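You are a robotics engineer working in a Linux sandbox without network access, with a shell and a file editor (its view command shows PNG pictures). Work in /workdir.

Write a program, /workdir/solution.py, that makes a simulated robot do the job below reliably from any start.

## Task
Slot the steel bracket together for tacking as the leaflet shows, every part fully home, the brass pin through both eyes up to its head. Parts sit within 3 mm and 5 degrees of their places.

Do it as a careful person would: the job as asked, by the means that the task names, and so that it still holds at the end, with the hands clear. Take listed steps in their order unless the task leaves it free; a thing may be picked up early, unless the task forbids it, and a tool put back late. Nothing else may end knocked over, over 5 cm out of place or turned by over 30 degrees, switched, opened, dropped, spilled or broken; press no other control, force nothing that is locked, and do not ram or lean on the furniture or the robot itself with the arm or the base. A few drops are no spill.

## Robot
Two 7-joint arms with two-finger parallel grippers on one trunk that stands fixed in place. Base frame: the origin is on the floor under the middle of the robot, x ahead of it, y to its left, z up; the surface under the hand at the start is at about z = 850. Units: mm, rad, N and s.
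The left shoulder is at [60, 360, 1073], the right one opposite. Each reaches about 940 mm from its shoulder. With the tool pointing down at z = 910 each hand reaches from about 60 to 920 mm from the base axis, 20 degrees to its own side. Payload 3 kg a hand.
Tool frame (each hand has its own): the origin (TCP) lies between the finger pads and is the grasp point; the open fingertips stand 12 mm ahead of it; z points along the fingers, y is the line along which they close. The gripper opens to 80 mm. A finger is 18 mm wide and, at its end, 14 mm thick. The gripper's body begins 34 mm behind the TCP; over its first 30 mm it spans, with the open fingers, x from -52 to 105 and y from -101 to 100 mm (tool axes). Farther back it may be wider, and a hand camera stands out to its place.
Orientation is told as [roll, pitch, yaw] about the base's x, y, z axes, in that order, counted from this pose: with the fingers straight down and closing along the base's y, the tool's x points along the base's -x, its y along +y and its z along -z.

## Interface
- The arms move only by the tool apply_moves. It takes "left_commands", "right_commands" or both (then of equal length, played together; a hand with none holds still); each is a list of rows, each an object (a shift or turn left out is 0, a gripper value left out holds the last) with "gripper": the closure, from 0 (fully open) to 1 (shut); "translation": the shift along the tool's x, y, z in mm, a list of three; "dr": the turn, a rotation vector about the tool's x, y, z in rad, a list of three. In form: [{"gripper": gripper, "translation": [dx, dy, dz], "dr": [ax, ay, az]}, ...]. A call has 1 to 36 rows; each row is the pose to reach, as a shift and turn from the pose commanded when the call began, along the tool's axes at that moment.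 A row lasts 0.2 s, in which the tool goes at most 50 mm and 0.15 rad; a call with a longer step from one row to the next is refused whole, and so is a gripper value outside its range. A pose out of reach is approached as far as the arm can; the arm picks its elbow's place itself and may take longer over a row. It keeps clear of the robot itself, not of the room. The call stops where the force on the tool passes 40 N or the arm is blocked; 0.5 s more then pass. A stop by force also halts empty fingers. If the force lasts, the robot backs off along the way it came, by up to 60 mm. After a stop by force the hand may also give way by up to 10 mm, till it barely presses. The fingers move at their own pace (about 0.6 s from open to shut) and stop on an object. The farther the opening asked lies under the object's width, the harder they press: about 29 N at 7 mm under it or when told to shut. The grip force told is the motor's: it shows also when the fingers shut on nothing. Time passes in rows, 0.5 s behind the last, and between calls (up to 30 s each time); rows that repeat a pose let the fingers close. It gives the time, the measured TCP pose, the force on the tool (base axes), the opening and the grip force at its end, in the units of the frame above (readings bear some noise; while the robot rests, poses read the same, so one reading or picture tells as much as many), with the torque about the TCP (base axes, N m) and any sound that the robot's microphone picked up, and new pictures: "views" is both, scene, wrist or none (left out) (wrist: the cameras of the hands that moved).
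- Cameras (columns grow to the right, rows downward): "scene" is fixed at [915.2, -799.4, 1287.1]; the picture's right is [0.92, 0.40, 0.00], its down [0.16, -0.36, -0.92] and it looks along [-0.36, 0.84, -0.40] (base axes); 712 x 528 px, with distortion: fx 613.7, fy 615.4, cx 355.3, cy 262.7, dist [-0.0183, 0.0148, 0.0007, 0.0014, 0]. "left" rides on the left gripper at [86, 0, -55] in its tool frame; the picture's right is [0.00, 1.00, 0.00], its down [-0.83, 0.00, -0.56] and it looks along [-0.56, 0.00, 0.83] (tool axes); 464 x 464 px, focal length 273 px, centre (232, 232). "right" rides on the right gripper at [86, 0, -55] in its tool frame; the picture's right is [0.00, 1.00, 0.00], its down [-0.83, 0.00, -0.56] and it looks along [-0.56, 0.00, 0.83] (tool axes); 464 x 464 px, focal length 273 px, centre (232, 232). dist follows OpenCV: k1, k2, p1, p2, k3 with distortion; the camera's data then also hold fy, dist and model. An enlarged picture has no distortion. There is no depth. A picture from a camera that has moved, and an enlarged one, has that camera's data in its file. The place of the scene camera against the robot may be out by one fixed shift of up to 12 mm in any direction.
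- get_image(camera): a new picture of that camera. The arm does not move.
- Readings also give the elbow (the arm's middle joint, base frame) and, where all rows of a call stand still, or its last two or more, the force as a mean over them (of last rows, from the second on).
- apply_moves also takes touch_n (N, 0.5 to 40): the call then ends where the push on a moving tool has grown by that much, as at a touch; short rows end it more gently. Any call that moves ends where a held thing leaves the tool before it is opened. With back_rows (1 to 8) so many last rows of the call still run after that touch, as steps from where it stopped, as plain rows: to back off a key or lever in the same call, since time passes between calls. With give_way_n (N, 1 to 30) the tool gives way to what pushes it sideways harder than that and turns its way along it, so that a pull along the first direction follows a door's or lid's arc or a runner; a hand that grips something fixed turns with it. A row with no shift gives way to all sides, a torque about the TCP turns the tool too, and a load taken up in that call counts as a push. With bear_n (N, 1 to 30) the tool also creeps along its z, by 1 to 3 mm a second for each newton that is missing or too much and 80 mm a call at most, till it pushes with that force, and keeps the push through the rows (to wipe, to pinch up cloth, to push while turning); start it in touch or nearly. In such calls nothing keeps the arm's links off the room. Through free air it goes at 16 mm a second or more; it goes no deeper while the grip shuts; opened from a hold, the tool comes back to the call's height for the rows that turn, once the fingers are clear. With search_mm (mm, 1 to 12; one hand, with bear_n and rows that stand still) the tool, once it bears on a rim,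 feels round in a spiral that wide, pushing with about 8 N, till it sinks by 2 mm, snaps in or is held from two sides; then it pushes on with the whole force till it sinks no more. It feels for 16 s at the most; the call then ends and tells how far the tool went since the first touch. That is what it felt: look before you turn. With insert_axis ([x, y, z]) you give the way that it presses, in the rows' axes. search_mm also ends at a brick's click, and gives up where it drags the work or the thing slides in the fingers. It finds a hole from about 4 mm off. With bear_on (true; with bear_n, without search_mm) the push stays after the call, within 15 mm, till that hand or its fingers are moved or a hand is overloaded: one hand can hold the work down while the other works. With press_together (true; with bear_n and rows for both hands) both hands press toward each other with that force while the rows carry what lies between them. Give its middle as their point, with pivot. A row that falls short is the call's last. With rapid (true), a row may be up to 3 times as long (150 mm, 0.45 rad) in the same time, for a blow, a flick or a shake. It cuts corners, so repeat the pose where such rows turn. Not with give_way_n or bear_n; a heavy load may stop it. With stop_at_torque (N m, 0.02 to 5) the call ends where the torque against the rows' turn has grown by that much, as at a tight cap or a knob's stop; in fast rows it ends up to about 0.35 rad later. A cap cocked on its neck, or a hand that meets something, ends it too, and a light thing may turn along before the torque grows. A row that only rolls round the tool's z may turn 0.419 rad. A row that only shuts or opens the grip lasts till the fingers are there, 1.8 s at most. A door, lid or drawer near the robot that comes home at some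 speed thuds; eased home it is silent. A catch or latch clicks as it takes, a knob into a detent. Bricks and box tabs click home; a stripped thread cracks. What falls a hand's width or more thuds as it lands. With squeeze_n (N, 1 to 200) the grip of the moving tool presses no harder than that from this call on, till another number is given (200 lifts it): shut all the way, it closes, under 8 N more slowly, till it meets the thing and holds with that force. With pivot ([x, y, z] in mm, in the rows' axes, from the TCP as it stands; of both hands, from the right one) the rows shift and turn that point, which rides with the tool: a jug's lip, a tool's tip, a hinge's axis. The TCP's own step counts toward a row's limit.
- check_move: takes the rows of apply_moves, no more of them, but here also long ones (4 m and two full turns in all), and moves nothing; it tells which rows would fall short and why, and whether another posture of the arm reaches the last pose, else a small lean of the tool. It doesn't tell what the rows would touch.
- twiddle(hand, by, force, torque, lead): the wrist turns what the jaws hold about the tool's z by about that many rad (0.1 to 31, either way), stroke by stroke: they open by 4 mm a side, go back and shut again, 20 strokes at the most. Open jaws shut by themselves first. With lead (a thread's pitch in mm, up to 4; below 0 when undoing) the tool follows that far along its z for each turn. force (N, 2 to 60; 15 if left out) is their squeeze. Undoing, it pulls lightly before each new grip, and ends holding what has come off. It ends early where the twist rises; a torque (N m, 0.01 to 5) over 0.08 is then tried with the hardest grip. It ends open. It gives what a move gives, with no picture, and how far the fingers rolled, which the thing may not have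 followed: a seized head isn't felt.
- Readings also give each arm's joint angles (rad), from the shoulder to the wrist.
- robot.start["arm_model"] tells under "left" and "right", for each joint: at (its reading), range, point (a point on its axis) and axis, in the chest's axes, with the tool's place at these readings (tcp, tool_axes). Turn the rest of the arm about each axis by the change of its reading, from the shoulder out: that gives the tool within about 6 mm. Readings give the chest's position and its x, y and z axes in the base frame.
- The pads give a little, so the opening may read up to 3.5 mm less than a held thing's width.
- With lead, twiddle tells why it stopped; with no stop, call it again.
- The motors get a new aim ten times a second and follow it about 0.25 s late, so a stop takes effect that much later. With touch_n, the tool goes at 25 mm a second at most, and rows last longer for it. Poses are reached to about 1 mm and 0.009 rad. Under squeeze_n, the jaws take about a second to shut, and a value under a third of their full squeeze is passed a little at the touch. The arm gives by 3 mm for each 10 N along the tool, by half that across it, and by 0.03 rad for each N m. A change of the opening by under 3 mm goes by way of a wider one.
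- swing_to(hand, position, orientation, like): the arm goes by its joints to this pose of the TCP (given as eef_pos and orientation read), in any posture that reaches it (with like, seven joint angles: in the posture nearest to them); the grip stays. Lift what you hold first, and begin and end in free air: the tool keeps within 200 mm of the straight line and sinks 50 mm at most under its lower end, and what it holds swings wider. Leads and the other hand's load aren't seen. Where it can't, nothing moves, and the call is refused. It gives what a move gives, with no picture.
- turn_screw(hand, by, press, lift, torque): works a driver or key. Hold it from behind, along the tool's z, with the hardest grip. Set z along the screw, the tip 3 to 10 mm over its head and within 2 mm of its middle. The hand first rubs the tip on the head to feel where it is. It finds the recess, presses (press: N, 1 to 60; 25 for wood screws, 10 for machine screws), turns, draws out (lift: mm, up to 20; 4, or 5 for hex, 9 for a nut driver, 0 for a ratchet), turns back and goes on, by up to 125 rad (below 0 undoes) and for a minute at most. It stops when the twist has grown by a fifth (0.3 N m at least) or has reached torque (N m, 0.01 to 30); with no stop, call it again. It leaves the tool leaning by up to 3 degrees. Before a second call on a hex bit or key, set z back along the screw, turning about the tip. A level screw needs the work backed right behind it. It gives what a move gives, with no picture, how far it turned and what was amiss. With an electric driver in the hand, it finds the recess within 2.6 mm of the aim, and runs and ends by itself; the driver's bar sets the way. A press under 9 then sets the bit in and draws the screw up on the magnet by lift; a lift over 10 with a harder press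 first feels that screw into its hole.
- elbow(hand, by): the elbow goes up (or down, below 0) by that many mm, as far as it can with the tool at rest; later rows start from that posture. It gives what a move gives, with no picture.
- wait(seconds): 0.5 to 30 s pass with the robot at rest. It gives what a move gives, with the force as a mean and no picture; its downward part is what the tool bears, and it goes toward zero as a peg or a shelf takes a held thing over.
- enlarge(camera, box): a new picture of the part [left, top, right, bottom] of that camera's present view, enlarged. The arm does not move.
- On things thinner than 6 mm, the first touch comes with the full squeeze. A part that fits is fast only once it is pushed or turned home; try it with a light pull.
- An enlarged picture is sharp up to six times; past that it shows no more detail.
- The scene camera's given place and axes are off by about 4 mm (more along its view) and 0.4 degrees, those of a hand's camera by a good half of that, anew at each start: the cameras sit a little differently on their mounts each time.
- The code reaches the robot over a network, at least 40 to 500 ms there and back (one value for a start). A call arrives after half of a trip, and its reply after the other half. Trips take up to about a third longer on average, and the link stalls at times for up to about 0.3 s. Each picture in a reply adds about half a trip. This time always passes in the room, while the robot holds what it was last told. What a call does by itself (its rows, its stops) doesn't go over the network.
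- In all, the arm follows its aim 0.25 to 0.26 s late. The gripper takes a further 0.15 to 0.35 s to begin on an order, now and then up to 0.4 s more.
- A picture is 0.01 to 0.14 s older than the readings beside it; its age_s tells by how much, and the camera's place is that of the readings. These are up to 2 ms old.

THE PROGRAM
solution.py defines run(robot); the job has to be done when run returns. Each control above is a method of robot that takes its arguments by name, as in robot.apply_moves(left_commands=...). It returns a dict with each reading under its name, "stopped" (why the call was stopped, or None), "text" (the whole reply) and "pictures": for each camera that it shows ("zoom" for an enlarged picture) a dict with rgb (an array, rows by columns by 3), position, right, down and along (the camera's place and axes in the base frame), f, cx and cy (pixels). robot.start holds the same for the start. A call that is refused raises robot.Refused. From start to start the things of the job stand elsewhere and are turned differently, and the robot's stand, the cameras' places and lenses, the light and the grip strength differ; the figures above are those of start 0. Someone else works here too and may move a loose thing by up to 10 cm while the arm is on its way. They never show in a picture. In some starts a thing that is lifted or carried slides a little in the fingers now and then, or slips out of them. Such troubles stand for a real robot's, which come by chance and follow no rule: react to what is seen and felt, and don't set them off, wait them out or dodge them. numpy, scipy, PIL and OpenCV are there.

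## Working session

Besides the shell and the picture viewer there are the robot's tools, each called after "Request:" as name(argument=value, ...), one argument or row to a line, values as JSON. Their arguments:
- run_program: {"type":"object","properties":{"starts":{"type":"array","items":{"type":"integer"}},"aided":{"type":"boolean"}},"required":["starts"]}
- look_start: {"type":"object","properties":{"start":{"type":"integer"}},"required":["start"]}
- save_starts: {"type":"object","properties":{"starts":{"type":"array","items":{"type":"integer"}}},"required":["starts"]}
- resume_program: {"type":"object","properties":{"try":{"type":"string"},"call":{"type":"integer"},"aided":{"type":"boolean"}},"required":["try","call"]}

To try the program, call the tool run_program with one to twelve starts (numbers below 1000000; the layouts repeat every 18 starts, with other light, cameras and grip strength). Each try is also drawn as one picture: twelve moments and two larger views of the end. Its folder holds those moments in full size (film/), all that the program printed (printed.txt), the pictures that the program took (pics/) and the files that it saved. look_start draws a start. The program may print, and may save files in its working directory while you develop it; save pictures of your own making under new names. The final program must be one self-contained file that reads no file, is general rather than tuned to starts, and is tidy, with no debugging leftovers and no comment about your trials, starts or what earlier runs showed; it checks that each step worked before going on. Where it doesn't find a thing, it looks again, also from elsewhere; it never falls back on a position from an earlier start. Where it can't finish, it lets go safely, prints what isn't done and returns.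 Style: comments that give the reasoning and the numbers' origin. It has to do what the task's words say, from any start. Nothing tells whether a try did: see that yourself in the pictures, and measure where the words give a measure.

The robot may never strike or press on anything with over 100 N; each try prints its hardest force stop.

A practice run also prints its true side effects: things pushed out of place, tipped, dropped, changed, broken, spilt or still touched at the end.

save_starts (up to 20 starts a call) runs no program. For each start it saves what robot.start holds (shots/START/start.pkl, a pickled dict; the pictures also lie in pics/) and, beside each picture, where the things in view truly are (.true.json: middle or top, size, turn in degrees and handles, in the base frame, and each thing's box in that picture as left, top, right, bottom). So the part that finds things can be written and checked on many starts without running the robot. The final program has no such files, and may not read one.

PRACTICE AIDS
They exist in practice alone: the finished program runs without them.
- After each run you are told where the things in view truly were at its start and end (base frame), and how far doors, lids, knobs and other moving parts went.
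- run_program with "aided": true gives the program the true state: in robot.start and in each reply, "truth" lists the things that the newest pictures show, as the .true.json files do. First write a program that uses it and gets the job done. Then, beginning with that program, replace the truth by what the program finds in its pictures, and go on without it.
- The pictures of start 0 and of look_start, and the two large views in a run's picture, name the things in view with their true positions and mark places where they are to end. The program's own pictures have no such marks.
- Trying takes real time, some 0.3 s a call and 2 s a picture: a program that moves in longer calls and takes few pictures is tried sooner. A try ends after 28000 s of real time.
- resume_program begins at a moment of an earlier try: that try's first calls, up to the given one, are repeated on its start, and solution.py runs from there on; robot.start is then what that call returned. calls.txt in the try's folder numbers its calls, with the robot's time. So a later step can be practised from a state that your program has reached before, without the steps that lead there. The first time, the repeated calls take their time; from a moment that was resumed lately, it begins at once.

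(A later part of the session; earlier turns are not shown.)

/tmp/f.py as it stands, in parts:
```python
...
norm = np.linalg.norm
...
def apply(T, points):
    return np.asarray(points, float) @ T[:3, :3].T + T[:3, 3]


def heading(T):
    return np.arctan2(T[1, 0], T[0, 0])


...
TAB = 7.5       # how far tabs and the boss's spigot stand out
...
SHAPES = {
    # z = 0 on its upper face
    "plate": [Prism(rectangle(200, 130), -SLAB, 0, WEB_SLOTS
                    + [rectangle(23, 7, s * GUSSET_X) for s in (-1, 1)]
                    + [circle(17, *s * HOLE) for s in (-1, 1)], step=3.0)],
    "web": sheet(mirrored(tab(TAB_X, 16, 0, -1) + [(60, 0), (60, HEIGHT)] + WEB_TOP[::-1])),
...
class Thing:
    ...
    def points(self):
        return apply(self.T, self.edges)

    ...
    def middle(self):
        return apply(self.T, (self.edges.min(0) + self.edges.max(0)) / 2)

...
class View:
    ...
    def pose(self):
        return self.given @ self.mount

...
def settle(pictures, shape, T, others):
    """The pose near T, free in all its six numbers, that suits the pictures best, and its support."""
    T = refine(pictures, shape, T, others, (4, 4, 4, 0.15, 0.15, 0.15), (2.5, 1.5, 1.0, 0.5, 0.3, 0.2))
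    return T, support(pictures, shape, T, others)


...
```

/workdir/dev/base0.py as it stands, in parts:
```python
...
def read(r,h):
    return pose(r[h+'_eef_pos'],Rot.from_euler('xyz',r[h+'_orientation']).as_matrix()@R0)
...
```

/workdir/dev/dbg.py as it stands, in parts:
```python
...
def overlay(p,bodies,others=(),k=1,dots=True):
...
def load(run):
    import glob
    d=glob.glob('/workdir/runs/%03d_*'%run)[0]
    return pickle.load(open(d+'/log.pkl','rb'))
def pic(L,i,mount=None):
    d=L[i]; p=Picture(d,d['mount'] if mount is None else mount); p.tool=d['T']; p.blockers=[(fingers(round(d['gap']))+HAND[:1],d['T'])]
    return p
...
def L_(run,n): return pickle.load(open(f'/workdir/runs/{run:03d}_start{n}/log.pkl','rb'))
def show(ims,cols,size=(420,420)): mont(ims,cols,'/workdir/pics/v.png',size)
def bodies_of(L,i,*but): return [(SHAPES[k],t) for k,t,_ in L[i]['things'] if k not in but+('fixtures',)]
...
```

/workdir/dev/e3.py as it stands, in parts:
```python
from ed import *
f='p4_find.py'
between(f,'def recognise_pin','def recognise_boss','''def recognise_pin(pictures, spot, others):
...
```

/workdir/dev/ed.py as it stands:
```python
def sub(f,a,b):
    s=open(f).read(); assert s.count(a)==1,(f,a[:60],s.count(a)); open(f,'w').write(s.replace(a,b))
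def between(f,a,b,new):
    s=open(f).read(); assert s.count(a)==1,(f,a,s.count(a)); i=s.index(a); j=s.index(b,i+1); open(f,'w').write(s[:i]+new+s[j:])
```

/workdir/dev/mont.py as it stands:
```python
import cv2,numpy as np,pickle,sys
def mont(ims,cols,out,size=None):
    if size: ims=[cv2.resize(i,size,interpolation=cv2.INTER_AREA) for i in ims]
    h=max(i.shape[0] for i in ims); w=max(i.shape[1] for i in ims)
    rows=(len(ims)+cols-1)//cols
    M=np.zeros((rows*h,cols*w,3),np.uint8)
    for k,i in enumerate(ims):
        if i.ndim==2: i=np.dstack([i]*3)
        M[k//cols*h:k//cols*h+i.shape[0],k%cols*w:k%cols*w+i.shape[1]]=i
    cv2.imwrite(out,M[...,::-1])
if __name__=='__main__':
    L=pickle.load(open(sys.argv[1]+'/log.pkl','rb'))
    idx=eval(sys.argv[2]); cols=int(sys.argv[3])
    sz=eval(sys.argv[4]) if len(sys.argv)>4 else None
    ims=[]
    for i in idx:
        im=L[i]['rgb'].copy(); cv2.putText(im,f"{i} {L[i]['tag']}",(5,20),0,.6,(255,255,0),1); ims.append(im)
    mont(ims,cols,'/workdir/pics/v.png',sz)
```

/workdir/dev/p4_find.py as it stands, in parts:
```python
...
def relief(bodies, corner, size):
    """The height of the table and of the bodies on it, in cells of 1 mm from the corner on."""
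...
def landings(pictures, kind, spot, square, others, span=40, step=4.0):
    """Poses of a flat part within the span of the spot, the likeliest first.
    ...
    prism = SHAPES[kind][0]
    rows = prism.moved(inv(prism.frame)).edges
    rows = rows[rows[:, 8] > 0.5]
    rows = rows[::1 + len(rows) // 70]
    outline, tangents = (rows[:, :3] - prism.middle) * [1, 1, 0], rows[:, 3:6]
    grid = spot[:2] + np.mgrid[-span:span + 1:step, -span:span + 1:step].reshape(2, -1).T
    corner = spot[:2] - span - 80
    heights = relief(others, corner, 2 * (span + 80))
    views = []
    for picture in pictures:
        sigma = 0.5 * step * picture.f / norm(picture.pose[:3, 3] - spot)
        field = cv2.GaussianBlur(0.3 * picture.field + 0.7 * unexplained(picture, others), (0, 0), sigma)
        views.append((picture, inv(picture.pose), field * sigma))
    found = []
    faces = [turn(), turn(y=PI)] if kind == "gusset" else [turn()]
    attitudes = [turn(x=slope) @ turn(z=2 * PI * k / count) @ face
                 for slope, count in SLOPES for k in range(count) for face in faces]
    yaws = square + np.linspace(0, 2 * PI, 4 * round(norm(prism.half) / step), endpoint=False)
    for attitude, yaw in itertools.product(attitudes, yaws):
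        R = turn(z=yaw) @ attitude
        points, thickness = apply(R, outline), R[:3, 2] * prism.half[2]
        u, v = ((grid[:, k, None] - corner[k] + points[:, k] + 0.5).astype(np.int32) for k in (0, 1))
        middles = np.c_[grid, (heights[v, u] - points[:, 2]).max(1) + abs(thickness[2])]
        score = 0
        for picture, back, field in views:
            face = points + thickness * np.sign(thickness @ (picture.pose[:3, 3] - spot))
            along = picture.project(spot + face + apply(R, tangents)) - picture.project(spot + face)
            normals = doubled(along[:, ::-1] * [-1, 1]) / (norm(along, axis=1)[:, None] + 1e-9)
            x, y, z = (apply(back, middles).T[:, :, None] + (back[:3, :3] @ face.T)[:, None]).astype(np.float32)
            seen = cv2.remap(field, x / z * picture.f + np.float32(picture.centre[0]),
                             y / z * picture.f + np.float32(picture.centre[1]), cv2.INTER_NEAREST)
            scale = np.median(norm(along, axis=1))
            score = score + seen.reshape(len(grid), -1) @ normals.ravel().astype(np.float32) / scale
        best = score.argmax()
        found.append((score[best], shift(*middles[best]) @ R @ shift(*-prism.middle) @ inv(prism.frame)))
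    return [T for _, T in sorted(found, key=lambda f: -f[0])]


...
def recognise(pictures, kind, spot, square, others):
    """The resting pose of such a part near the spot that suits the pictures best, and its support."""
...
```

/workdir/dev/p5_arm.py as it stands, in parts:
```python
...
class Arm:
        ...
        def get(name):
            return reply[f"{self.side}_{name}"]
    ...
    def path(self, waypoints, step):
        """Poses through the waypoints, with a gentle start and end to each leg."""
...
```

```bash
cd /workdir/dev; cat rec.py aid.py | head -70; sed -n 20,80p dbg.py; cat p3_vision.py
```

```text
# ---- development only: records every picture
import pickle as _pk
LOG=[]; TAG=['']; JOB=[]; LAST=[None]; NOTES=[]
def _fmt(v):
    if isinstance(v,np.ndarray): return np.array2string(v,max_line_width=200,formatter={'float_kind':lambda x:('%.3f'%x if abs(x)<.1 else '%.1f'%x)})
    if isinstance(v,(float,np.floating)): return '%.2f'%v
    return str(v)
def note(*a):
    NOTES.append(f'[{len(LOG)-1}] '+' '.join(map(_fmt,a)))
class Proxy:
    def __init__(s,r): s._r=r
    def __getattr__(s,n):
        v=getattr(s._r,n)
        if not callable(v) or isinstance(v,type): return v
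        def f(**k):
            LAST[0]=v(**k); return LAST[0]
        return f
CENTRE={'web':(0,0,25),'rib':(0,0,25),'gusset':(1,0,18.25),'lug':(0,0,18.25),'deck':(0,0,4),'boss':(0,0,3.25),'pin':(13.5,0,0),'plate':(0,0,-4)}
_old_picture=Arm.picture
def _picture(self,points=None):
    p=_old_picture(self,points)
    g=p.given; p.index=len(LOG)
    tr=(LAST[0] or {}).get('truth'); tr=tr['things'] if isinstance(tr,dict) else tr
    LOG.append(dict(rgb=p.rgb,position=g[:3,3],right=g[:3,0],down=g[:3,1],along=g[:3,2],f=p.f,cx=p.centre[0],cy=p.centre[1],T=self.pose,gap=self.gap,cam=self.side,tag=TAG[0],mount=self.mount.copy(),bias=self.bias.copy(),keys=list(LAST[0] or ()),
        things=[(t.kind,t.T.copy(),t is self.part) for t in JOB[0].things()] if JOB else [],truth=tr,time=(LAST[0] or {}).get('time_s')))
    if tr and self.part:
        c=apply(self.part.T,CENTRE[self.part.kind]); ts=[t for t in tr if self.part.kind in t['name']]
        if ts:
            t=min(ts,key=lambda t:norm(c-t['centre'])); e=(np.array(t['centre'])-c)@self.pose[:3,:3]
            if norm(e[[0,2]])>1.5 or (t['tilt']>1 and self.part.kind!='pin'): note('   TRUE in tool frame',e,'tilt',t['tilt'])
    return p
Arm.picture=_picture
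def save_log():
    open('notes.txt','w').write('\n'.join(NOTES)+'\n'); _pk.dump(LOG,open('log.pkl','wb'))
# ---- development only
import time as _time,traceback as _tb
_sweep=Job.sweep
def sweep(self,r):
    TAG[0]='survey'; p=_sweep(self,r); TAG[0]=''; return p
Job.sweep=sweep
T0=_time.time(); REAL=3000
_mind=Job.mind_time
def mind(self):
    if _time.time()-T0>REAL: raise Stuck('real time')
    _mind(self)
Job.mind_time=mind
_assemble=Job.assemble
def assemble(self):
    JOB[:]=[self]
    try: _assemble(self)
    except Exception: note('FAILED',_tb.format_exc()[-600:]); raise
Job.assemble=assemble
_play=Arm.play
def play(self,poses,gap=None,**o):
    s=_play(self,poses,gap,**o)
    if s and 'touch_n' not in o and 'search_mm' not in o or s and 'as was asked' not in s and 'search_mm' not in o: note('STOP',self.side,self.pose[:3,3],s[:110])
    return s
Arm.play=play
_run=run
def run(robot):
    try: _run(Proxy(robot))
    finally:
        print([n[:60] for n in NOTES if ('SETBACK' in n and 'not where' not in n) or 'DROPPED' in n or 'survey:' in n or 'INJECT' in n][:7], 'setbacks', sum('SETBACK' in n for n in NOTES))
        save_log(); print('real',round(_time.time()-T0),'cpu',round(_time.process_time()))
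        u=int(round((x-xr[0])*s)); cv2.line(g,(u,0),(u,9999),(0,255,255)); cv2.putText(im,'%d'%x,(u+1,10),0,.33,(255,255,0))
    for y in np.arange(np.ceil(yr[0]/gridstep)*gridstep,yr[1],gridstep):
        v=int(round((yr[1]-y)*s)); cv2.line(g,(0,v),(9999,v),(0,255,255)); cv2.putText(im,'%d'%y,(1,v-1),0,.33,(255,255,0))
    return (im*.8+g*.2).astype(np.uint8)
def load(run):
    import glob
    d=glob.glob('/workdir/runs/%03d_*'%run)[0]
    return pickle.load(open(d+'/log.pkl','rb'))
def pic(L,i,mount=None):
    d=L[i]; p=Picture(d,d['mount'] if mount is None else mount); p.tool=d['T']; p.blockers=[(fingers(round(d['gap']))+HAND[:1],d['T'])]
    return p
def note(*a): print(*a)
def L_(run,n): return pickle.load(open(f'/workdir/runs/{run:03d}_start{n}/log.pkl','rb'))
def show(ims,cols,size=(420,420)): mont(ims,cols,'/workdir/pics/v.png',size)
def bodies_of(L,i,*but): return [(SHAPES[k],t) for k,t,_ in L[i]['things'] if k not in but+('fixtures',)]
def truth(L,i,name): return [t for t in L[i]['truth'] or [] if name in t['name']]
# ---------------------------------------------------------------------------
# Vision: the edges of a solid are drawn into the pictures, and its pose is
# moved until they lie on the pictures' edges. A "body" is a shape and its pose.
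# ---------------------------------------------------------------------------
FOUND = 0.38    # support: a true pose has 0.5 to 0.9 of its edges confirmed, a false one under 0.3
FAINT = 0.27    # enough for the rack and the leaflet: they are large, and many of their edges are weak
SURE = 0.52     # more than the plate gets with only two of its sides in place


def edge_field(image):
    """Each pixel's edge as a vector at twice its angle (so that the sign of the
    contrast drops out), of length near 1 on the crest of any clear edge."""
    xx = yy = xy = 0
    # Steel against wood differs more in hue than in brightness.
    for channel in (image.mean(2), 1.5 * (image[..., 0] - image[..., 2])):
        gx, gy = (cv2.Sobel(channel, cv2.CV_32F, *d, scale=1 / 8) for d in ((1, 0), (0, 1)))
        xx, yy, xy = xx + gx * gx, yy + gy * gy, xy + gx * gy
    energy = xx + yy + 1e-6
    noise = max(0.35 ** 2, float(np.percentile(energy, 40)))
    crest = energy / cv2.dilate(energy, np.ones((3, 3), np.uint8))
    return np.dstack([xx - yy, 2 * xy]) * (crest / (energy + 25 * noise))[..., None]


def doubled(normals):
    return np.c_[normals[:, 0] ** 2 - normals[:, 1] ** 2, 2 * normals[:, 0] * normals[:, 1]]


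class View:
    """What a camera at this pose can show; blockers are the hand's own fingers."""

    def __init__(self, given, f, size, mount, blockers=()):
        self.given, self.mount = given, mount   # the pose as told, and its correction
        self.f, self.size, self.centre = f, np.array(size), np.array(size) / 2
        self.blockers = list(blockers)

    @property
    def pose(self):
        return self.given @ self.mount

    def project(self, points, pose=None):
        p = apply(inv(self.pose if pose is None else pose), points)
        return self.centre + self.f * p[..., :2] / np.maximum(p[..., 2:], 1.0)

    def shows(self, points, others=(), border=4):
        """Which points are inside the picture and not behind one of the other bodies."""
        uv, eye = self.project(points), self.pose[:3, 3]
        seen = ((uv > border) & (uv < self.size - border)).all(1)
        for shape, T in list(others) + self.blockers:
            for prism in shape:
                k = np.flatnonzero(seen)
                seen[k] = ~prism.hides(T, eye, points[k])
        return seen


class Picture(View):
    def __init__(self, data, mount):
        u, _, vt = np.linalg.svd(np.column_stack([data["right"], data["down"], data["along"]]))
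        given = shift(*data["position"])
        given[:3, :3] = u @ vt
        self.rgb = np.asarray(data["rgb"])
        super().__init__(given, float(data["f"]), self.rgb.shape[1::-1], mount)
        self.centre = np.array([data["cx"], data["cy"]], float)
        # The square root evens out the contrast of dark and light areas.
        self.image = cv2.GaussianBlur(16 * np.sqrt(self.rgb.astype(np.float32) + 4), (0, 0), 0.7)

    def field(self):
        return edge_field(self.image)

    def sample(self, uv, image=None):
        uv = uv.astype(np.float32) - 0.5     # pixel centres lie at half numbers
        return cv2.remap(self.image if image is None else image, uv[..., 0], uv[..., 1],
                         cv2.INTER_LINEAR, borderMode=cv2.BORDER_REPLICATE)


class Edges:
    """The edges of a shape that one picture should show, as points with normals."""

    def __init__(self, picture, shape, T, others):
        self.picture = picture
        rows = np.vstack([prism.edges for prism in shape])
        to_eye = apply(inv(T), picture.pose[:3, 3]) - rows[:, :3]
        front1 = (rows[:, 6:9] * to_eye).sum(1) > 0
        front2 = (rows[:, 9:12] * to_eye).sum(1) > 0
        keep = (front1 != front2) | (front1 & (rows[:, 12] > 0))
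        # An edge seen end on has no direction in the picture.
        keep &= np.abs((rows[:, 3:6] * to_eye).sum(1)) < 0.97 * norm(to_eye, axis=1)
        rows = rows[keep]
        lifted = apply(T, rows[:, :3] + 0.15 * (rows[:, 6:9] + rows[:, 9:12]))
        rows = rows[picture.shows(lifted, [(shape, T)] + list(others))]
        self.points = rows[:, :3]
        self.uv = picture.project(apply(T, self.points))
        along = picture.project(apply(T, self.points + 0.2 * rows[:, 3:6])) - self.uv
        length = norm(along, axis=1)[:, None] + 1e-9
        self.normal = along[:, ::-1] / length * [-1, 1]
        self.stride = along / length * np.clip(length * 2, 0.6, 3)
        self.scale = picture.f / apply(inv(picture.pose) @ T, self.points)[:, 2]    # px a mm

    def offsets(self, T, pose=None):
        """How far (px) the edges move along their normals if the shape is at T."""
        return ((self.picture.project(apply(T, self.points), pose) - self.uv) * self.normal).sum(1)

    def weights(self, T, spans):
        """How much each point tells of a shift along the axes that have a span, from 0 to 1."""
        return norm([self.offsets(T @ shift(*axis)) / self.scale
                     for axis, span in zip(np.eye(3), spans) if span], axis=0)

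    def match(self, spread):
        """The picture's edge within about `spread` mm of each point: its offset (px) and merit."""
        sigma = np.maximum(spread * self.scale, 1.2)[:, None]
        reach = int(np.clip(2.5 * np.median(sigma) + 3, 7, 60))
        steps = np.arange(-2 * reach - 1, 2 * reach + 2) / 2
        line = self.uv[:, None] + steps[:, None] * self.normal[:, None]
        colour = np.mean([self.picture.sample(line + k * self.stride[:, None])
                          for k in (-2, -1, 0, 1, 2)], 0)
        change, steps = colour[:, 2:] - colour[:, :-2], steps[1:-1]
        g = np.hypot(change.mean(2), 1.5 * (change[..., 0] - change[..., 2]))
        noise = max(0.35, float(np.percentile(g, 30)))
        peak = np.zeros(g.shape, bool)
        peak[:, 1:-1] = (g[:, 1:-1] >= g[:, :-2]) & (g[:, 1:-1] > g[:, 2:])
        merit = peak * g ** 2 / (g ** 2 + (5 * noise) ** 2) * np.exp(-0.5 * (steps / sigma) ** 2)
        # A ripple on the flank of a stronger edge does not count.
        merit *= (g / (cv2.dilate(g, np.ones((1, 7), np.uint8)) + 1e-6)) ** 2
        rows, k = np.arange(len(g)), np.clip(merit.argmax(1), 1, g.shape[1] - 2)
        before, at, after = g[rows, k - 1], g[rows, k], g[rows, k + 1]
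        fine = 0.25 * (before - after) / np.minimum(before - 2 * at + after, -1e-6)
        return steps[k] + np.clip(fine, -0.5, 0.5), merit[rows, k]


def edges_in(pictures, shape, T, others):
    found = [Edges(p, shape, T, others) for p in pictures]
    return [e for e in found if len(e.points) >= 4]


def search(pictures, shape, T, others, spans, step):
    """The best pose on a grid around T, and its mean edge score.

    spans: how far each of its six numbers may be out; step: the grid's width in mm.
    """
    radius = max(norm(prism.edges[:, :3], axis=1).max() for prism in shape)
    steps = [step] * 3 + [1.5 * step / radius] * 3
    axes = [np.arange(-round(s / d), round(s / d) + 1) * d for s, d in zip(spans, steps)]
    twists = np.stack(np.meshgrid(*axes), -1).reshape(-1, 6)
    poses = np.tile(np.eye(4), (len(twists), 1, 1))
    poses[:, :3, :3] = Rotation.from_rotvec(twists[:, 3:]).as_matrix()
    poses[:, :3, 3] = twists[:, :3]
    poses = T @ poses
    total, count = np.zeros(len(poses)), 1
    for e in edges_in(pictures, shape, T, others):
        picture, thin = e.picture, 1 + len(e.points) * len(poses) // 2_000_000
        sigma = max(0.7, 0.5 * step * np.median(e.scale))
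        field = cv2.GaussianBlur(picture.field, (0, 0), sigma) * np.hypot(1, 1.4 * sigma)
        seen = (inv(picture.pose) @ poses).astype(np.float32)
        p = e.points[::thin].astype(np.float32) @ seen[:, :3, :3].transpose(0, 2, 1) + seen[:, None, :3, 3]
        uv = picture.centre.astype(np.float32) + picture.f * p[..., :2] / np.maximum(p[..., 2:], 1)
        u, v = (np.clip(uv[..., k], 0, picture.size[k] - 1).astype(np.int32) for k in (0, 1))
        weights = e.weights(T, spans)
        total += thin * np.einsum("pnk,nk->p", field[v, u], (doubled(e.normal) * weights[:, None])[::thin])
        count += weights.sum()
    best = np.argmax(total - 1e-6 * norm(twists / steps, axis=1))
    return poses[best], total[best] / count


def refine(pictures, shape, T, others, freedom, spreads=(1.0, 0.5, 0.3, 0.2)):
    """Draws the pose T onto the edges. freedom: how far each of its six numbers may be out."""
    start, freedom = T, np.maximum(freedom, 1e-5)
    for spread in spreads:
        sets = edges_in(pictures, shape, T, others)
        if not sets:
            break
        target, merit = np.concatenate([e.match(spread) for e in sets], axis=1)
        sigma = np.concatenate([np.maximum(spread * e.scale, 1.0) for e in sets]) * 0.6
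        nudges = np.array([0.1, 0.1, 0.1, 0.002, 0.002, 0.002])
        J = np.column_stack([np.concatenate([e.offsets(T @ from_twist(d)) for e in sets])
                             for d in np.diag(nudges)]) / nudges
        so_far, step = to_twist(inv(start) @ T), np.zeros(6)
        for _ in range(6):
            weight = merit / sigma ** 2 / (1 + ((target - J @ step) / sigma) ** 2) ** 2
            step = np.linalg.solve(J.T @ (J * weight[:, None]) + np.diag(freedom ** -2.0),
                                   J.T @ (weight * target) - so_far / freedom ** 2)
        T = T @ from_twist(step)
    return T


def support(pictures, shape, T, others, spans=(1, 1, 1)):
    """The share of the shape's edges in view that the pictures confirm."""
    confirmed, expected = 0, 10     # a handful of chance edges is no find
    for e in edges_in(pictures, shape, T, others):
        weights = e.weights(T, spans)
        confirmed, expected = confirmed + e.match(0.3)[1] @ weights, expected + weights.sum()
    return confirmed / expected


def exposure(views, shape, T, others):
    """The share of the shape's edge points that the views should show, about 0.4 at best; 600 count as all."""
    return sum(len(e.points) for e in edges_in(views, shape, T, others)) / min(600, sum(len(p.edges) for p in shape))


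def fit(pictures, shape, T, others, spans, slack=(0.3, 0.3, 0.3, 0.001, 0.001, 0.001)):
    """The pose within the spans of T that suits the pictures best, and its support."""
    spans = np.array(spans, float)
    step = max(0.8, spans[:3].max() / 8)
    T = search(pictures, shape, T, others, spans, step)[0]
    if step > 1.3:
        T = search(pictures, shape, T, others, spans / 4, step / 2)[0]
    T = refine(pictures, shape, T, others, np.maximum(spans / 2, slack))
    return T, support(pictures, shape, T, others)


def settle(pictures, shape, T, others):
    """The pose near T, free in all its six numbers, that suits the pictures best, and its support."""
    T = refine(pictures, shape, T, others, (4, 4, 4, 0.15, 0.15, 0.15), (2.5, 1.5, 1.0, 0.5, 0.3, 0.2))
    return T, support(pictures, shape, T, others)


def in_plane(T, normal, slide, spin):
    """Spans for a body at T that can slide and spin in the plane with this normal."""
    along = np.abs(normal @ T[:3, :3])
    along = along == along.max()
    return np.r_[~along * slide, along * spin]


def solve_mount(pictures, T, others):
    """The camera's true seat on the hand, from pictures of the plate (near T) from all sides."""
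    shape, found = SHAPES["plate"], []
    for picture in pictures:
        own, quality = fit([picture], shape, T, others, (13, 13, 10, 0, 0, 0.03), (5, 5, 5, 0.02, 0.02, 0.02))
        note("  own", to_twist(inv(T) @ own), quality)
        if quality > SURE:
            edges = Edges(picture, shape, own, others)
            found.append((edges, *edges.match(0.2)))
    if len(found) < 2:
        return None
    # Unknowns: the plate's x, y and yaw, and the mount, which the task puts at 2 to 3 mm
    # and a quarter of a degree out.
    expected = np.array([20, 20, 0.1, 2, 2, 2, 0.004, 0.004, 0.004])

    def plate(v):
        return T @ flat(v[0], v[1], 0, v[2])

    def residuals(v):
        return np.concatenate([v / expected] + [
            (e.offsets(plate(v), e.picture.given @ from_twist(v[3:])) - at) * np.sqrt(merit)
            for e, at, merit in found])
    v = least_squares(residuals, np.zeros(9), loss="soft_l1", f_scale=0.4, x_scale=expected).x
    return from_twist(v[3:]), plate(v)
```

```bash
cd /workdir/dev; cat > n1.py <<'EOF'
from dbg import *
C={}
for s,idx in((145,(119,120,121)),(6,(101,102,103)),(8,(143,144,145,152,153,154))):
    L=L_(30,s); C[s]={i:L[i] for i in idx}
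    print(s,[(t['name'],t['centre'],t['tilt'],t.get('turn_deg',t.get('turn'))) for t in L[idx[0]]['truth'] if t.get('tilt',0)>5]); del L
pickle.dump(C,open('c30.pkl','wb'))
show([d['rgb'] for s in C for d in C[s].values()],3,(464,464))
EOF
python3 n1.py
```

```text
145 [('eye lug', [546.0, -182.0, 869.0], 131, None), ('brass lining pin', [759.0, 86.0, 872.0], 90, None)]
6 [('bolt boss', [428.0, -2.0, 861.0], 103, None), ('cross rib', [489.0, -43.0, 861.0], 87, None), ('brass lining pin', [798.0, 128.0, 872.0], 90, None)]
8 [('eye lug', [598.0, -250.0, 878.0], 90, None), ('brass lining pin', [688.0, 15.0, 872.0], 90, None)]
```

View /workdir/pics/v.png

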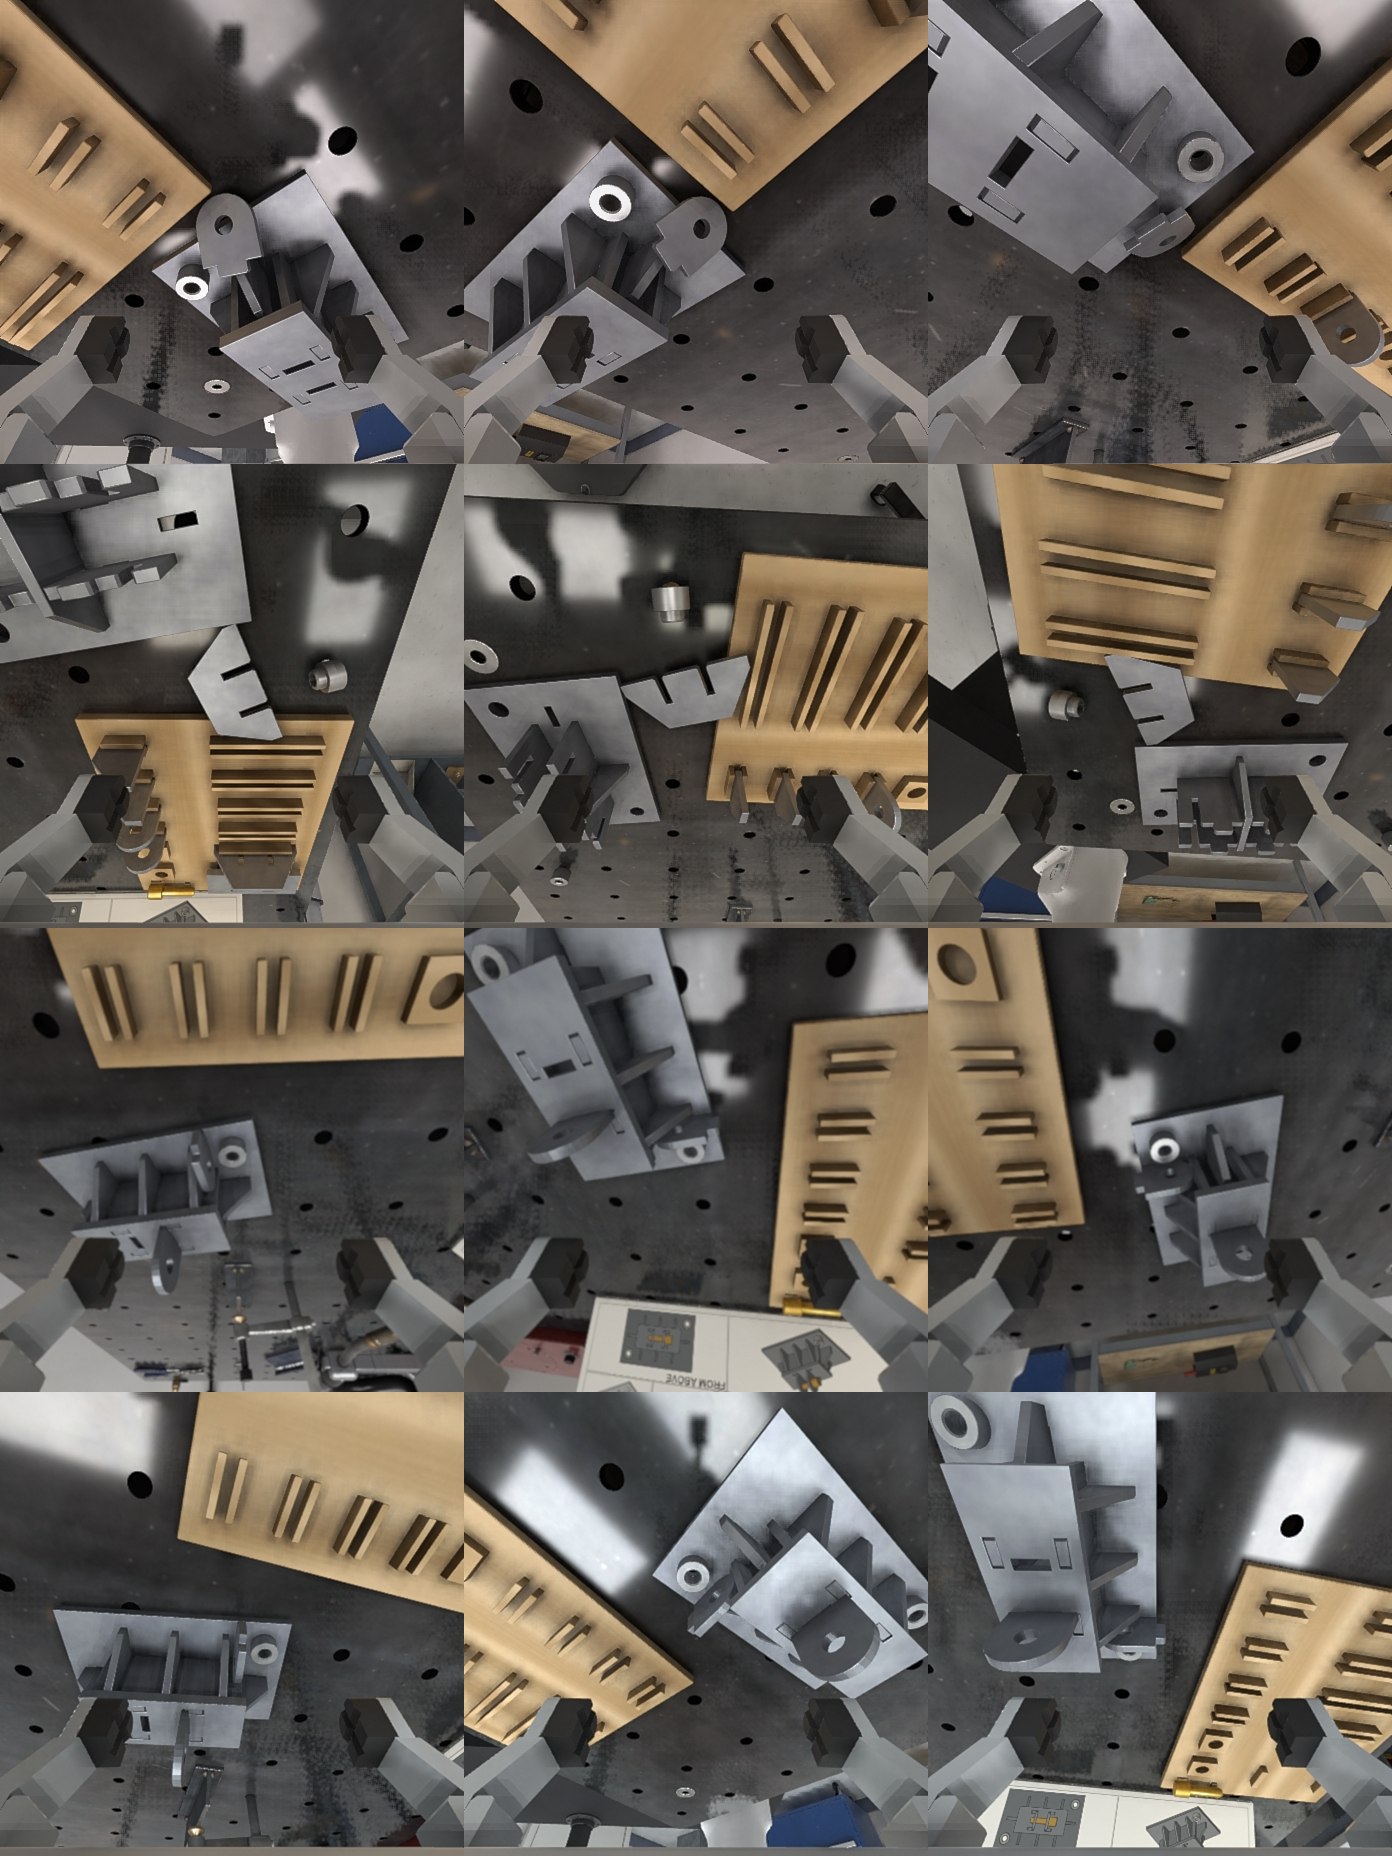

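```bash
cd /workdir/dev; cat > n2.py <<'EOF'
from dbg import *
import time
C=pickle.load(open('c30.pkl','rb')); ims=[]
for s,idx,kind,spot,c in((145,(119,120,121),'lug',(546,-184),(546,-182,869)),(6,(101,102,103),'rib',(492,-42),(489,-43,861)),(8,(152,153,154),'lug',(574,-242),(598,-250,878))):
    L=C[s]; P=[pic(L,i) for i in idx]; O=bodies_of(L,idx[0]); rack=[T for k,T,_ in L[idx[0]]['things'] if k=='rack'][0]
    z=relief(O,np.array(spot)-8,16).max()+TAB; t0=time.time()
    G=landings(P,kind,np.r_[spot,z],heading(rack),O); print(s,z,len(G),time.time()-t0,[(p.f,p.size) for p in P])
    near=[(i,T) for i,T in enumerate(G) if norm(Thing(kind,T).middle-c)<9][:25]; t0=time.time()
    R=[(i,)+settle(P,SHAPES[kind],T,O) for i,T in near]; print([(i,round(q,2)) for i,T,q in R],time.time()-t0)
    print([Thing(kind,T).middle.round().tolist() for T in G[:6]])
    if R: ims+=[overlay(p,[(SHAPES[kind],max(R,key=lambda r:r[2])[1])]+O) for p in P]
show(ims,3,(464,464))
EOF
python3 n2.py | sed 's/np.float64//g'
```

```text
145 865.5 1440 3.8256707191467285 [(273.2, array([464, 464])), (273.2, array([464, 464])), (273.2, array([464, 464]))]
[(0, (0.36)), (1, (0.36)), (8, (0.49)), (10, (0.36)), (11, (0.3)), (13, (0.36)), (14, (0.36)), (23, (0.31)), (24, (0.32)), (27, (0.41)), (30, (0.4)), (45, (0.33)), (76, (0.32)), (90, (0.35)), (134, (0.36)), (202, (0.3)), (356, (0.27)), (428, (0.26)), (494, (0.24)), (784, (0.28))] 1.6454451084136963
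[[550.0, -180.0, 873.0], [550.0, -180.0, 873.0], [554.0, -152.0, 881.0], [562.0, -164.0, 876.0], [550.0, -148.0, 876.0], [542.0, -144.0, 873.0]]
6 857.5 2520 4.844508409500122 [(273.2, array([464, 464])), (273.2, array([464, 464])), (273.2, array([464, 464]))]
[] 1.7881393432617188e-05
[[476.0, -54.0, 895.0], [516.0, -10.0, 898.0], [496.0, -2.0, 899.0], [504.0, -2.0, 897.0], [512.0, -6.0, 898.0], [504.0, -2.0, 898.0]]
8 865.5 1440 3.156249761581421 [(273.2, array([464, 464])), (273.2, array([464, 464])), (273.2, array([464, 464]))]
[(0, (0.36)), (1, (0.36)), (20, (0.37)), (22, (0.37)), (30, (0.37)), (32, (0.37)), (41, (0.35)), (49, (0.39)), (56, (0.38)), (57, (0.35)), (69, (0.31)), (77, (0.31)), (131, (0.24)), (140, (0.25)), (213, (0.29)), (268, (0.29)), (270, (0.31)), (275, (0.31)), (286, (0.27)), (295, (0.26)), (307, (0.28)), (318, (0.29)), (320, (0.3)), (324, (0.3)), (331, (0.28))] 2.4829723834991455
[[594.0, -250.0, 884.0], [594.0, -250.0, 884.0], [558.0, -206.0, 876.0], [558.0, -206.0, 876.0], [570.0, -202.0, 873.0], [562.0, -202.0, 876.0]]
```

View /workdir/pics/v.png

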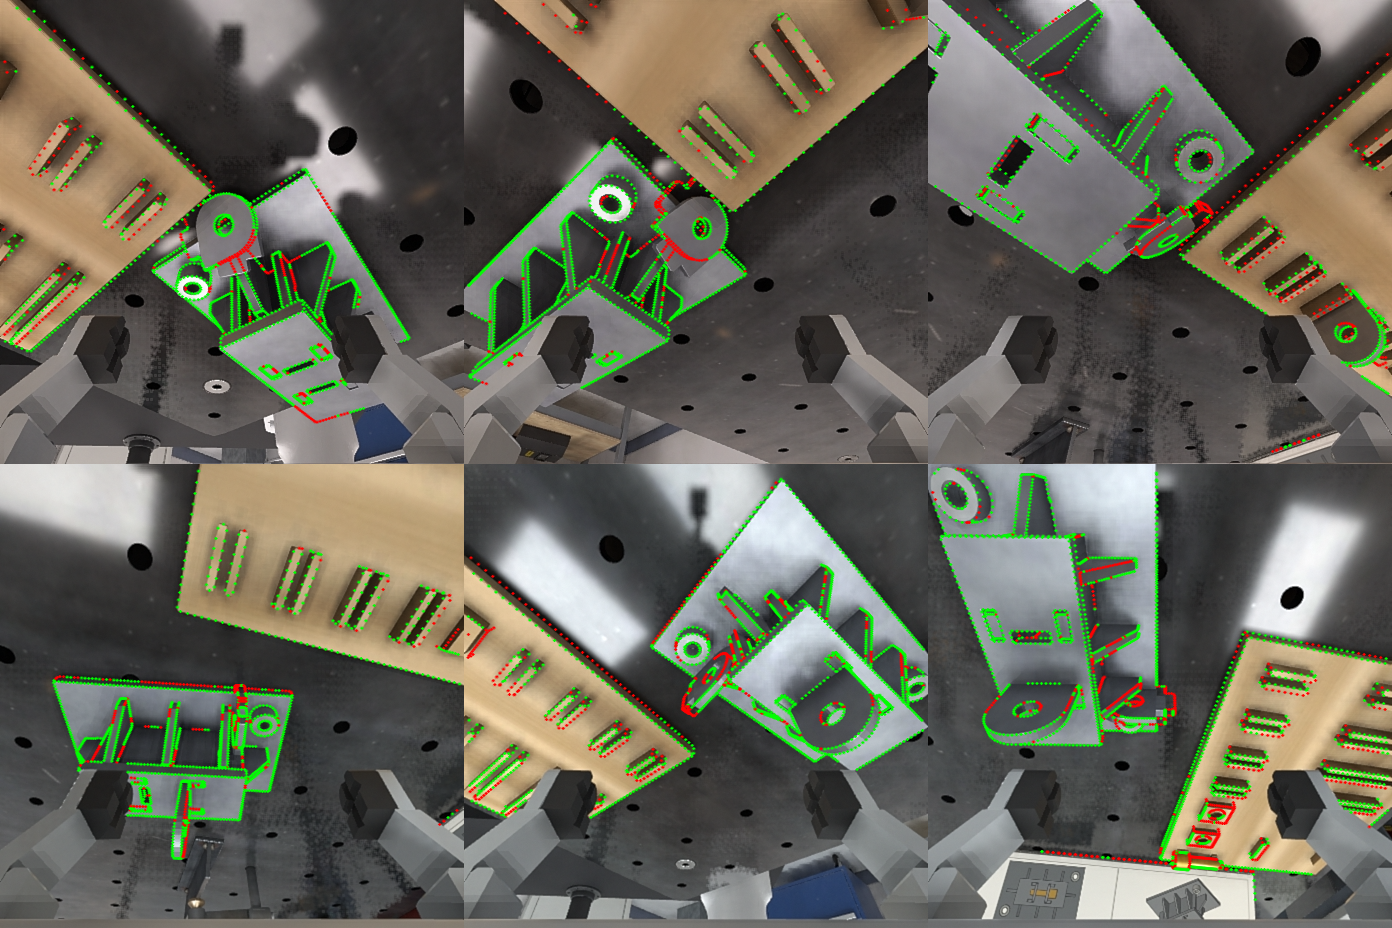

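```bash
cd /workdir/dev; cat > n3.py <<'EOF'
from dbg import *
import re,os
CEN={'web':(0,0,25),'rib':(0,0,25),'gusset':(1,0,18.25),'lug':(0,0,18.25),'deck':(0,0,4)}
D=[]
for d in sorted(glob.glob('/workdir/runs/0[23]*_start*')):
    if not os.path.exists(d+'/log.pkl') or not os.path.exists(d+'/notes.txt'): continue
    N=open(d+'/notes.txt').read()
    ev=[(int(a),k,int(n)) for a,k,n in re.findall(r'\[(\d+)\] examined (web|rib|gusset|lug|deck) (\d)',N)]+[(int(a),k,int(n)) for a,n,k in re.findall(r'\[(\d+)\] stray \[.*?\] (\d) (web|rib|gusset|lug|deck)',N)]
    if not ev: continue
    L=pickle.load(open(d+'/log.pkl','rb')); seen=collections.Counter()
    for i,kind,n in ev:
        if n<2 or not L[i]['truth']: continue
        P=[pic(L,j) for j in range(i-n+1,i+1)]
        M=[np.eye(3)-np.outer(p.pose[:3,2],p.pose[:3,2]) for p in P]; spot=np.linalg.solve(sum(M),sum(m@p.pose[:3,3] for m,p in zip(M,P)))
        tr={tuple(t['centre']):t for j in range(i-n+1,i+1) for t in L[j]['truth'] or [] if kind in t['name']}.values()
        tg=[t for t in tr if np.abs(np.array(t['centre'])-spot)[:2].max()<42 and (t['tilt']>20 or kind=='deck')]
        c=np.array(tg[0]['centre']) if tg else None
        key=tuple(c) if tg else kind; seen[key]+=1
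        if seen[key]>(3 if tg else 2): continue
        th=L[i]['things']; mine=[j for j,(k,T,_) in enumerate(th) if k==kind and norm(apply(T,CEN[k])-spot)<12]
        O=[(k,T) for j,(k,T,_) in enumerate(th) if k!='fixtures' and j not in mine]
        D.append((d[-13:].split('/')[-1]+':%d'%i,kind,spot,c,tg[0]['tilt'] if tg else 0,O,[{k:v for k,v in L[j].items() if k not in('things','truth')} for j in range(i-n+1,i+1)]))
    del L
pickle.dump(D,open('rec.pkl','wb')); print(len(D),sum(d[3] is not None for d in D))
EOF
python3 n3.py; cat > n4.py <<'EOF'
from dbg import *
import time
CEN={'web':(0,0,25),'rib':(0,0,25),'gusset':(1,0,18.25),'lug':(0,0,18.25),'deck':(0,0,4)}
D=pickle.load(open('/workdir/dev/rec.pkl','rb'))
def case(j):
    name,kind,spot,c,tilt,O,L=D[j]
    return [pic(L,i) for i in range(len(L))],kind,spot,heading([T for k,T in O if k=='rack'][0]),[(SHAPES[k],T) for k,T in O]
if __name__=='__main__':
  POS=[j for j in range(len(D)) if D[j][3] is not None]; NEG=[j for j in range(len(D)) if D[j][3] is None]
  for j in eval(sys.argv[1]):
    name,kind,spot,c,tilt,O,L=D[j]; t0=time.time(); T,q=recognise(*case(j))
    print(j,name,kind,'t%d'%tilt,'q %.2f'%q,'NEG' if c is None else 'h%d err %.0f'%(c[2]-850,norm(apply(T,CEN[kind])-c)),'%.0fs'%(time.time()-t0),flush=True)
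EOF
cat > n4.sh <<'EOF'
export OMP_NUM_THREADS=1 OPENBLAS_NUM_THREADS=1
timeout 570 python3 n4.py "list($1)[0::2]" > /tmp/a0 2>&1 &
timeout 570 python3 n4.py "list($1)[1::2]" > /tmp/a1 2>&1; wait
cat /tmp/a0 /tmp/a1 | sort -n > /tmp/rec.txt
EOF
```

```text
62 32
```

```bash
cd /workdir/dev; cat > /tmp/e.py <<'EOF'
from ed import sub
sub('p4_find.py','''    views = []
    for picture in pictures:
        sigma = 0.5 * step''','''    # A part that lies against something would be put on top of it, so all things are also tried 6 mm slimmer.
    slim = cv2.erode(heights, np.ones((13, 13)))
    views = []
    for picture in pictures:
        sigma = 0.5 * step''')
sub('p4_find.py','''        middles = np.c_[grid, (heights[v, u] - points[:, 2]).max(1) + abs(thickness[2])]
''','''        high, low = ((chart[v, u] - points[:, 2]).max(1) + abs(thickness[2]) for chart in (heights, slim))
        middles = np.vstack([np.c_[grid, high], np.c_[grid, low][low < high - 2]])
''')
sub('p4_find.py','seen.reshape(len(grid), -1)','seen.reshape(len(middles), -1)')
EOF
PYTHONPATH=. python3 /tmp/e.py; sh n4.sh POS; cat /tmp/rec.txt
```

```text
0 029_start15:15 lug t90 q 0.77 h20 err 1 5s
2 029_start15:22 web t90 q 0.79 h3 err 1 18s
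3 029_start17:16 lug t90 q 0.69 h3 err 1 8s
4 029_start17:19 lug t90 q 0.70 h3 err 1 7s
6 029_start17:26 web t59 q 0.71 h18 err 1 19s
7 029_start17:29 web t90 q 0.73 h3 err 1 17s
8 029_start17:32 web t90 q 0.71 h3 err 1 16s
9 029_start17:35 web t90 q 0.70 h3 err 1 17s
10 029_start4:16 lug t90 q 0.71 h3 err 2 7s
11 029_start4:19 lug t90 q 0.64 h3 err 1 7s
12 029_start4:22 lug t90 q 0.68 h3 err 2 7s
13 029_start4:26 web t64 q 0.61 h16 err 2 16s
14 029_start4:29 web t90 q 0.67 h3 err 2 16s
15 029_start4:32 web t90 q 0.65 h3 err 2 15s
16 029_start4:35 web t90 q 0.69 h3 err 2 15s
20 030_start0:69 rib t90 q 0.79 h28 err 1 12s
21 030_start10:96 deck t13 q 0.72 h24 err 1 14s
22 030_start10:111 lug t70 q 0.76 h13 err 2 7s
24 030_start11:103 gusset t30 q 0.40 h67 err 75 12s
26 030_start145:115 lug t131 q 0.67 h19 err 1 7s
28 030_start145:121 lug t131 q 0.77 h19 err 1 7s
36 030_start15:84 gusset t77 q 0.85 h8 err 1 11s
40 030_start16:131 lug t95 q 0.71 h20 err 1 8s
41 030_start2:72 gusset t149 q 0.77 h19 err 1 11s
44 030_start4:85 gusset t107 q 0.64 h10 err 2 11s
46 030_start4:36 web t92 q 0.65 h13 err 1 21s
47 030_start6:55 web t90 q 0.77 h11 err 2 18s
50 030_start6:103 rib t87 q 0.81 h11 err 1 13s
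55 030_start8:142 lug t90 q 0.28 h28 err 73 8s
57 030_start8:81 gusset t82 q 0.74 h9 err 2 8s
58 030_start8:145 lug t90 q 0.23 h28 err 41 8s
61 030_start8:154 lug t90 q 0.65 h28 err 1 7s
```

```bash
cd /workdir/dev; grep -A9 "\[96\] DROPPED" ../runs/030_start11/notes.txt | grep -v "sight\|rack\|plate"| cut -c1-140; grep -A9 "\[138\] DROPPED" ../runs/030_start2/notes.txt | grep -v "sight\|rack\|plate"| cut -c1-140; grep -v "sight\|rack\|plate\|own" ../runs/030_start139/notes.txt | head -44 | cut -c1-130; cat > n5.py <<'EOF'
from n4 import *
T,q=recognise(*case(61)); ims=[]
for j in (55,58):
    P,kind,spot,sq,O=case(j); print(j,spot,settle(P,SHAPES[kind],T,O)[1])
    G=landings(*case(j)); print([i for i,g in enumerate(G) if norm(Thing(kind,g).middle-D[j][3])<6][:10])
P,kind,spot,sq,O=case(24); ims+=[p.rgb for p in P]
L=L_(30,2); ims+=[L[i]['rgb'] for i in (143,144,145)]; del L
L=L_(30,139); ims+=[overlay(pic(L,i),[(SHAPES[k],T) for k,T,_ in L[59]['things'] if k=='boss']) for i in (57,58,62)]
show(ims,3,(464,464))
EOF
python3 n5.py
```

```text
[96] DROPPED gusset [520.2 -204.4 966.1] [0.000 0.000 0.000] None
[96] SETBACK the gusset is not where it was
[103] examined gusset 3 [515.8 -193.6 852.1] [-0.1 -0.027 1.0] 0.57
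[103]   or fallen [481.5 -174.9 899.2] [0.7 0.7 0.078] 0.37
[103]    TRUTH True err [-2.7 7.0 -46.8] h67 t30 mine t7
[103] SETBACK no hand gets at a fallen gusset
[138] DROPPED pin [662.1 74.4 997.4] [0.000 0.000 0.000] None
[138] SETBACK the pin is not where it was
[145] examined pin 3 [669.7 77.9 866.7] [0.017 -0.002 1.0] 0.32
[145]   or fallen [607.1 120.1 872.3] [0.062 -0.054 1.0] 0.43
[145]    TRUTH True err [-0.7 1.4 0.2] h21 t85 mine t5
[145] SETBACK no hand gets at the pin
[3] leaflet [186.3 202.0 -12.1 0.000 -0.000 -0.040] 0.70
[8] mount right 5 [-0.4 2.2 0.6 0.003 0.004 -0.000]
[10] stray [694.0 -164.0] 2 boss [693.6 -163.2 857.5] [-0.004 0.002 1.0] 0.75
[12] stray [890.0 32.0] 2 boss [880.1 30.1 866.0] [-0.010 -0.002 1.0] 0.66
[12] park right 0.06 [590.0 -380.0 850.0] 0.00
[13] gripped boss 22.90 [0.4 -0.060 -0.3 0.001 0.001 -0.001] [0.1 0.2 -0.030]
[14] load boss [1.4 -0.027 0.004 0.000 -0.000 -0.000] 0.54
[15] park left 18.26 [420.0 -40.0 850.0] 0.80
[20] mount left 5 [0.3 -1.8 -1.4 0.002 -0.001 0.000]
[21] gripped boss 21.90 [10.3 2.3 -6.8 -0.007 0.013 -0.003] [0.080 0.050 0.2]
[21] STOP left [513.3 -28.2 982.8] stopped in row 13 (left hand): the held thing left the tool; the commanded pose is now the meas
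[21] DROPPED boss [513.3 -28.2 982.8] [-134.4 -20.4 -0.005] stopped in row 13 (left hand): the held thing left the tool; the comma
[21] SETBACK the boss is not where it was
[28] examined boss 3 [645.6 -17.6 854.6] [0.058 0.013 1.0] 0.14
[28]   or fallen [655.8 -19.2 888.3] [-0.032 0.011 -1.0] 0.18
[28]    TRUTH False err [-132.6 61.7 0.8] h10 t70 mine t0
[30] stray [718.0 44.0] 2 boss [716.7 43.3 875.9] [-0.7 -0.7 -0.088] 0.41
[32] stray [774.0 -66.0] 2 boss [776.2 -70.7 860.7] [0.5 0.8 0.2] 0.40
[34] stray [756.0 84.0] 2 boss [760.1 82.7 873.4] [0.7 -0.7 -0.075] 0.42
[36] stray [716.0 2.0] 2 boss [724.1 7.0 887.3] [-0.9 0.4 0.036] 0.31
[38] stray [696.0 20.0] 2 boss [687.2 23.6 926.8] [-0.8 0.7 -0.034] 0.30
[40] stray [672.0 -18.0] 2 boss [661.6 -27.7 889.3] [-0.043 -0.048 -1.0] 0.26
[42] stray [662.0 4.0] 2 boss [654.8 14.3 923.9] [0.7 0.7 -0.022] 0.40
[44] stray [736.0 60.0] 2 boss [726.3 46.0 871.7] [0.9 0.5 0.012] 0.23
[46] stray [652.0 -50.0] 2 boss [657.5 -37.8 886.6] [1.0 0.2 0.009] 0.36
[48] stray [626.0 -28.0] 2 boss [626.5 -33.0 884.9] [-0.7 -0.7 -0.1] 0.33
[50] stray [734.0 18.0] 2 boss [745.4 25.1 864.2] [-0.7 0.7 -0.054] 0.24
[52] stray [762.0 -46.0] 2 boss [762.1 -55.5 860.1] [0.7 -0.7 0.008] 0.28
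[52] survey: a boss is not to be seen
[58] stray [774.0 -64.0] 2 boss [776.0 -70.5 859.9] [0.5 0.8 0.3] 0.48
[58] SETBACK there is no way to move a boss aside
[62] SETBACK there is no way to move a boss aside
[66] SETBACK there is no way to move a boss aside
[70] SETBACK there is no way to move a boss aside
[74] SETBACK there is no way to move a boss aside
[78] SETBACK there is no way to move a boss aside
[82] SETBACK there is no way to move a boss aside
[86] SETBACK there is no way to move a boss aside
[90] SETBACK there is no way to move a boss aside
[94] SETBACK there is no way to move a boss aside
[98] SETBACK there is no way to move a boss aside
[102] SETBACK there is no way to move a boss aside
[106] SETBACK there is no way to move a boss aside
[110] SETBACK there is no way to move a boss aside
55 [ 571.982 -230.65   876.513] 0.5832213486529779
[106, 107, 115, 122, 124, 142, 171, 180, 196, 198]
58 [ 609.552 -229.549  883.352] 0.49944884173010634
[83, 85, 267, 272, 300, 349, 393, 422, 525, 857]
```

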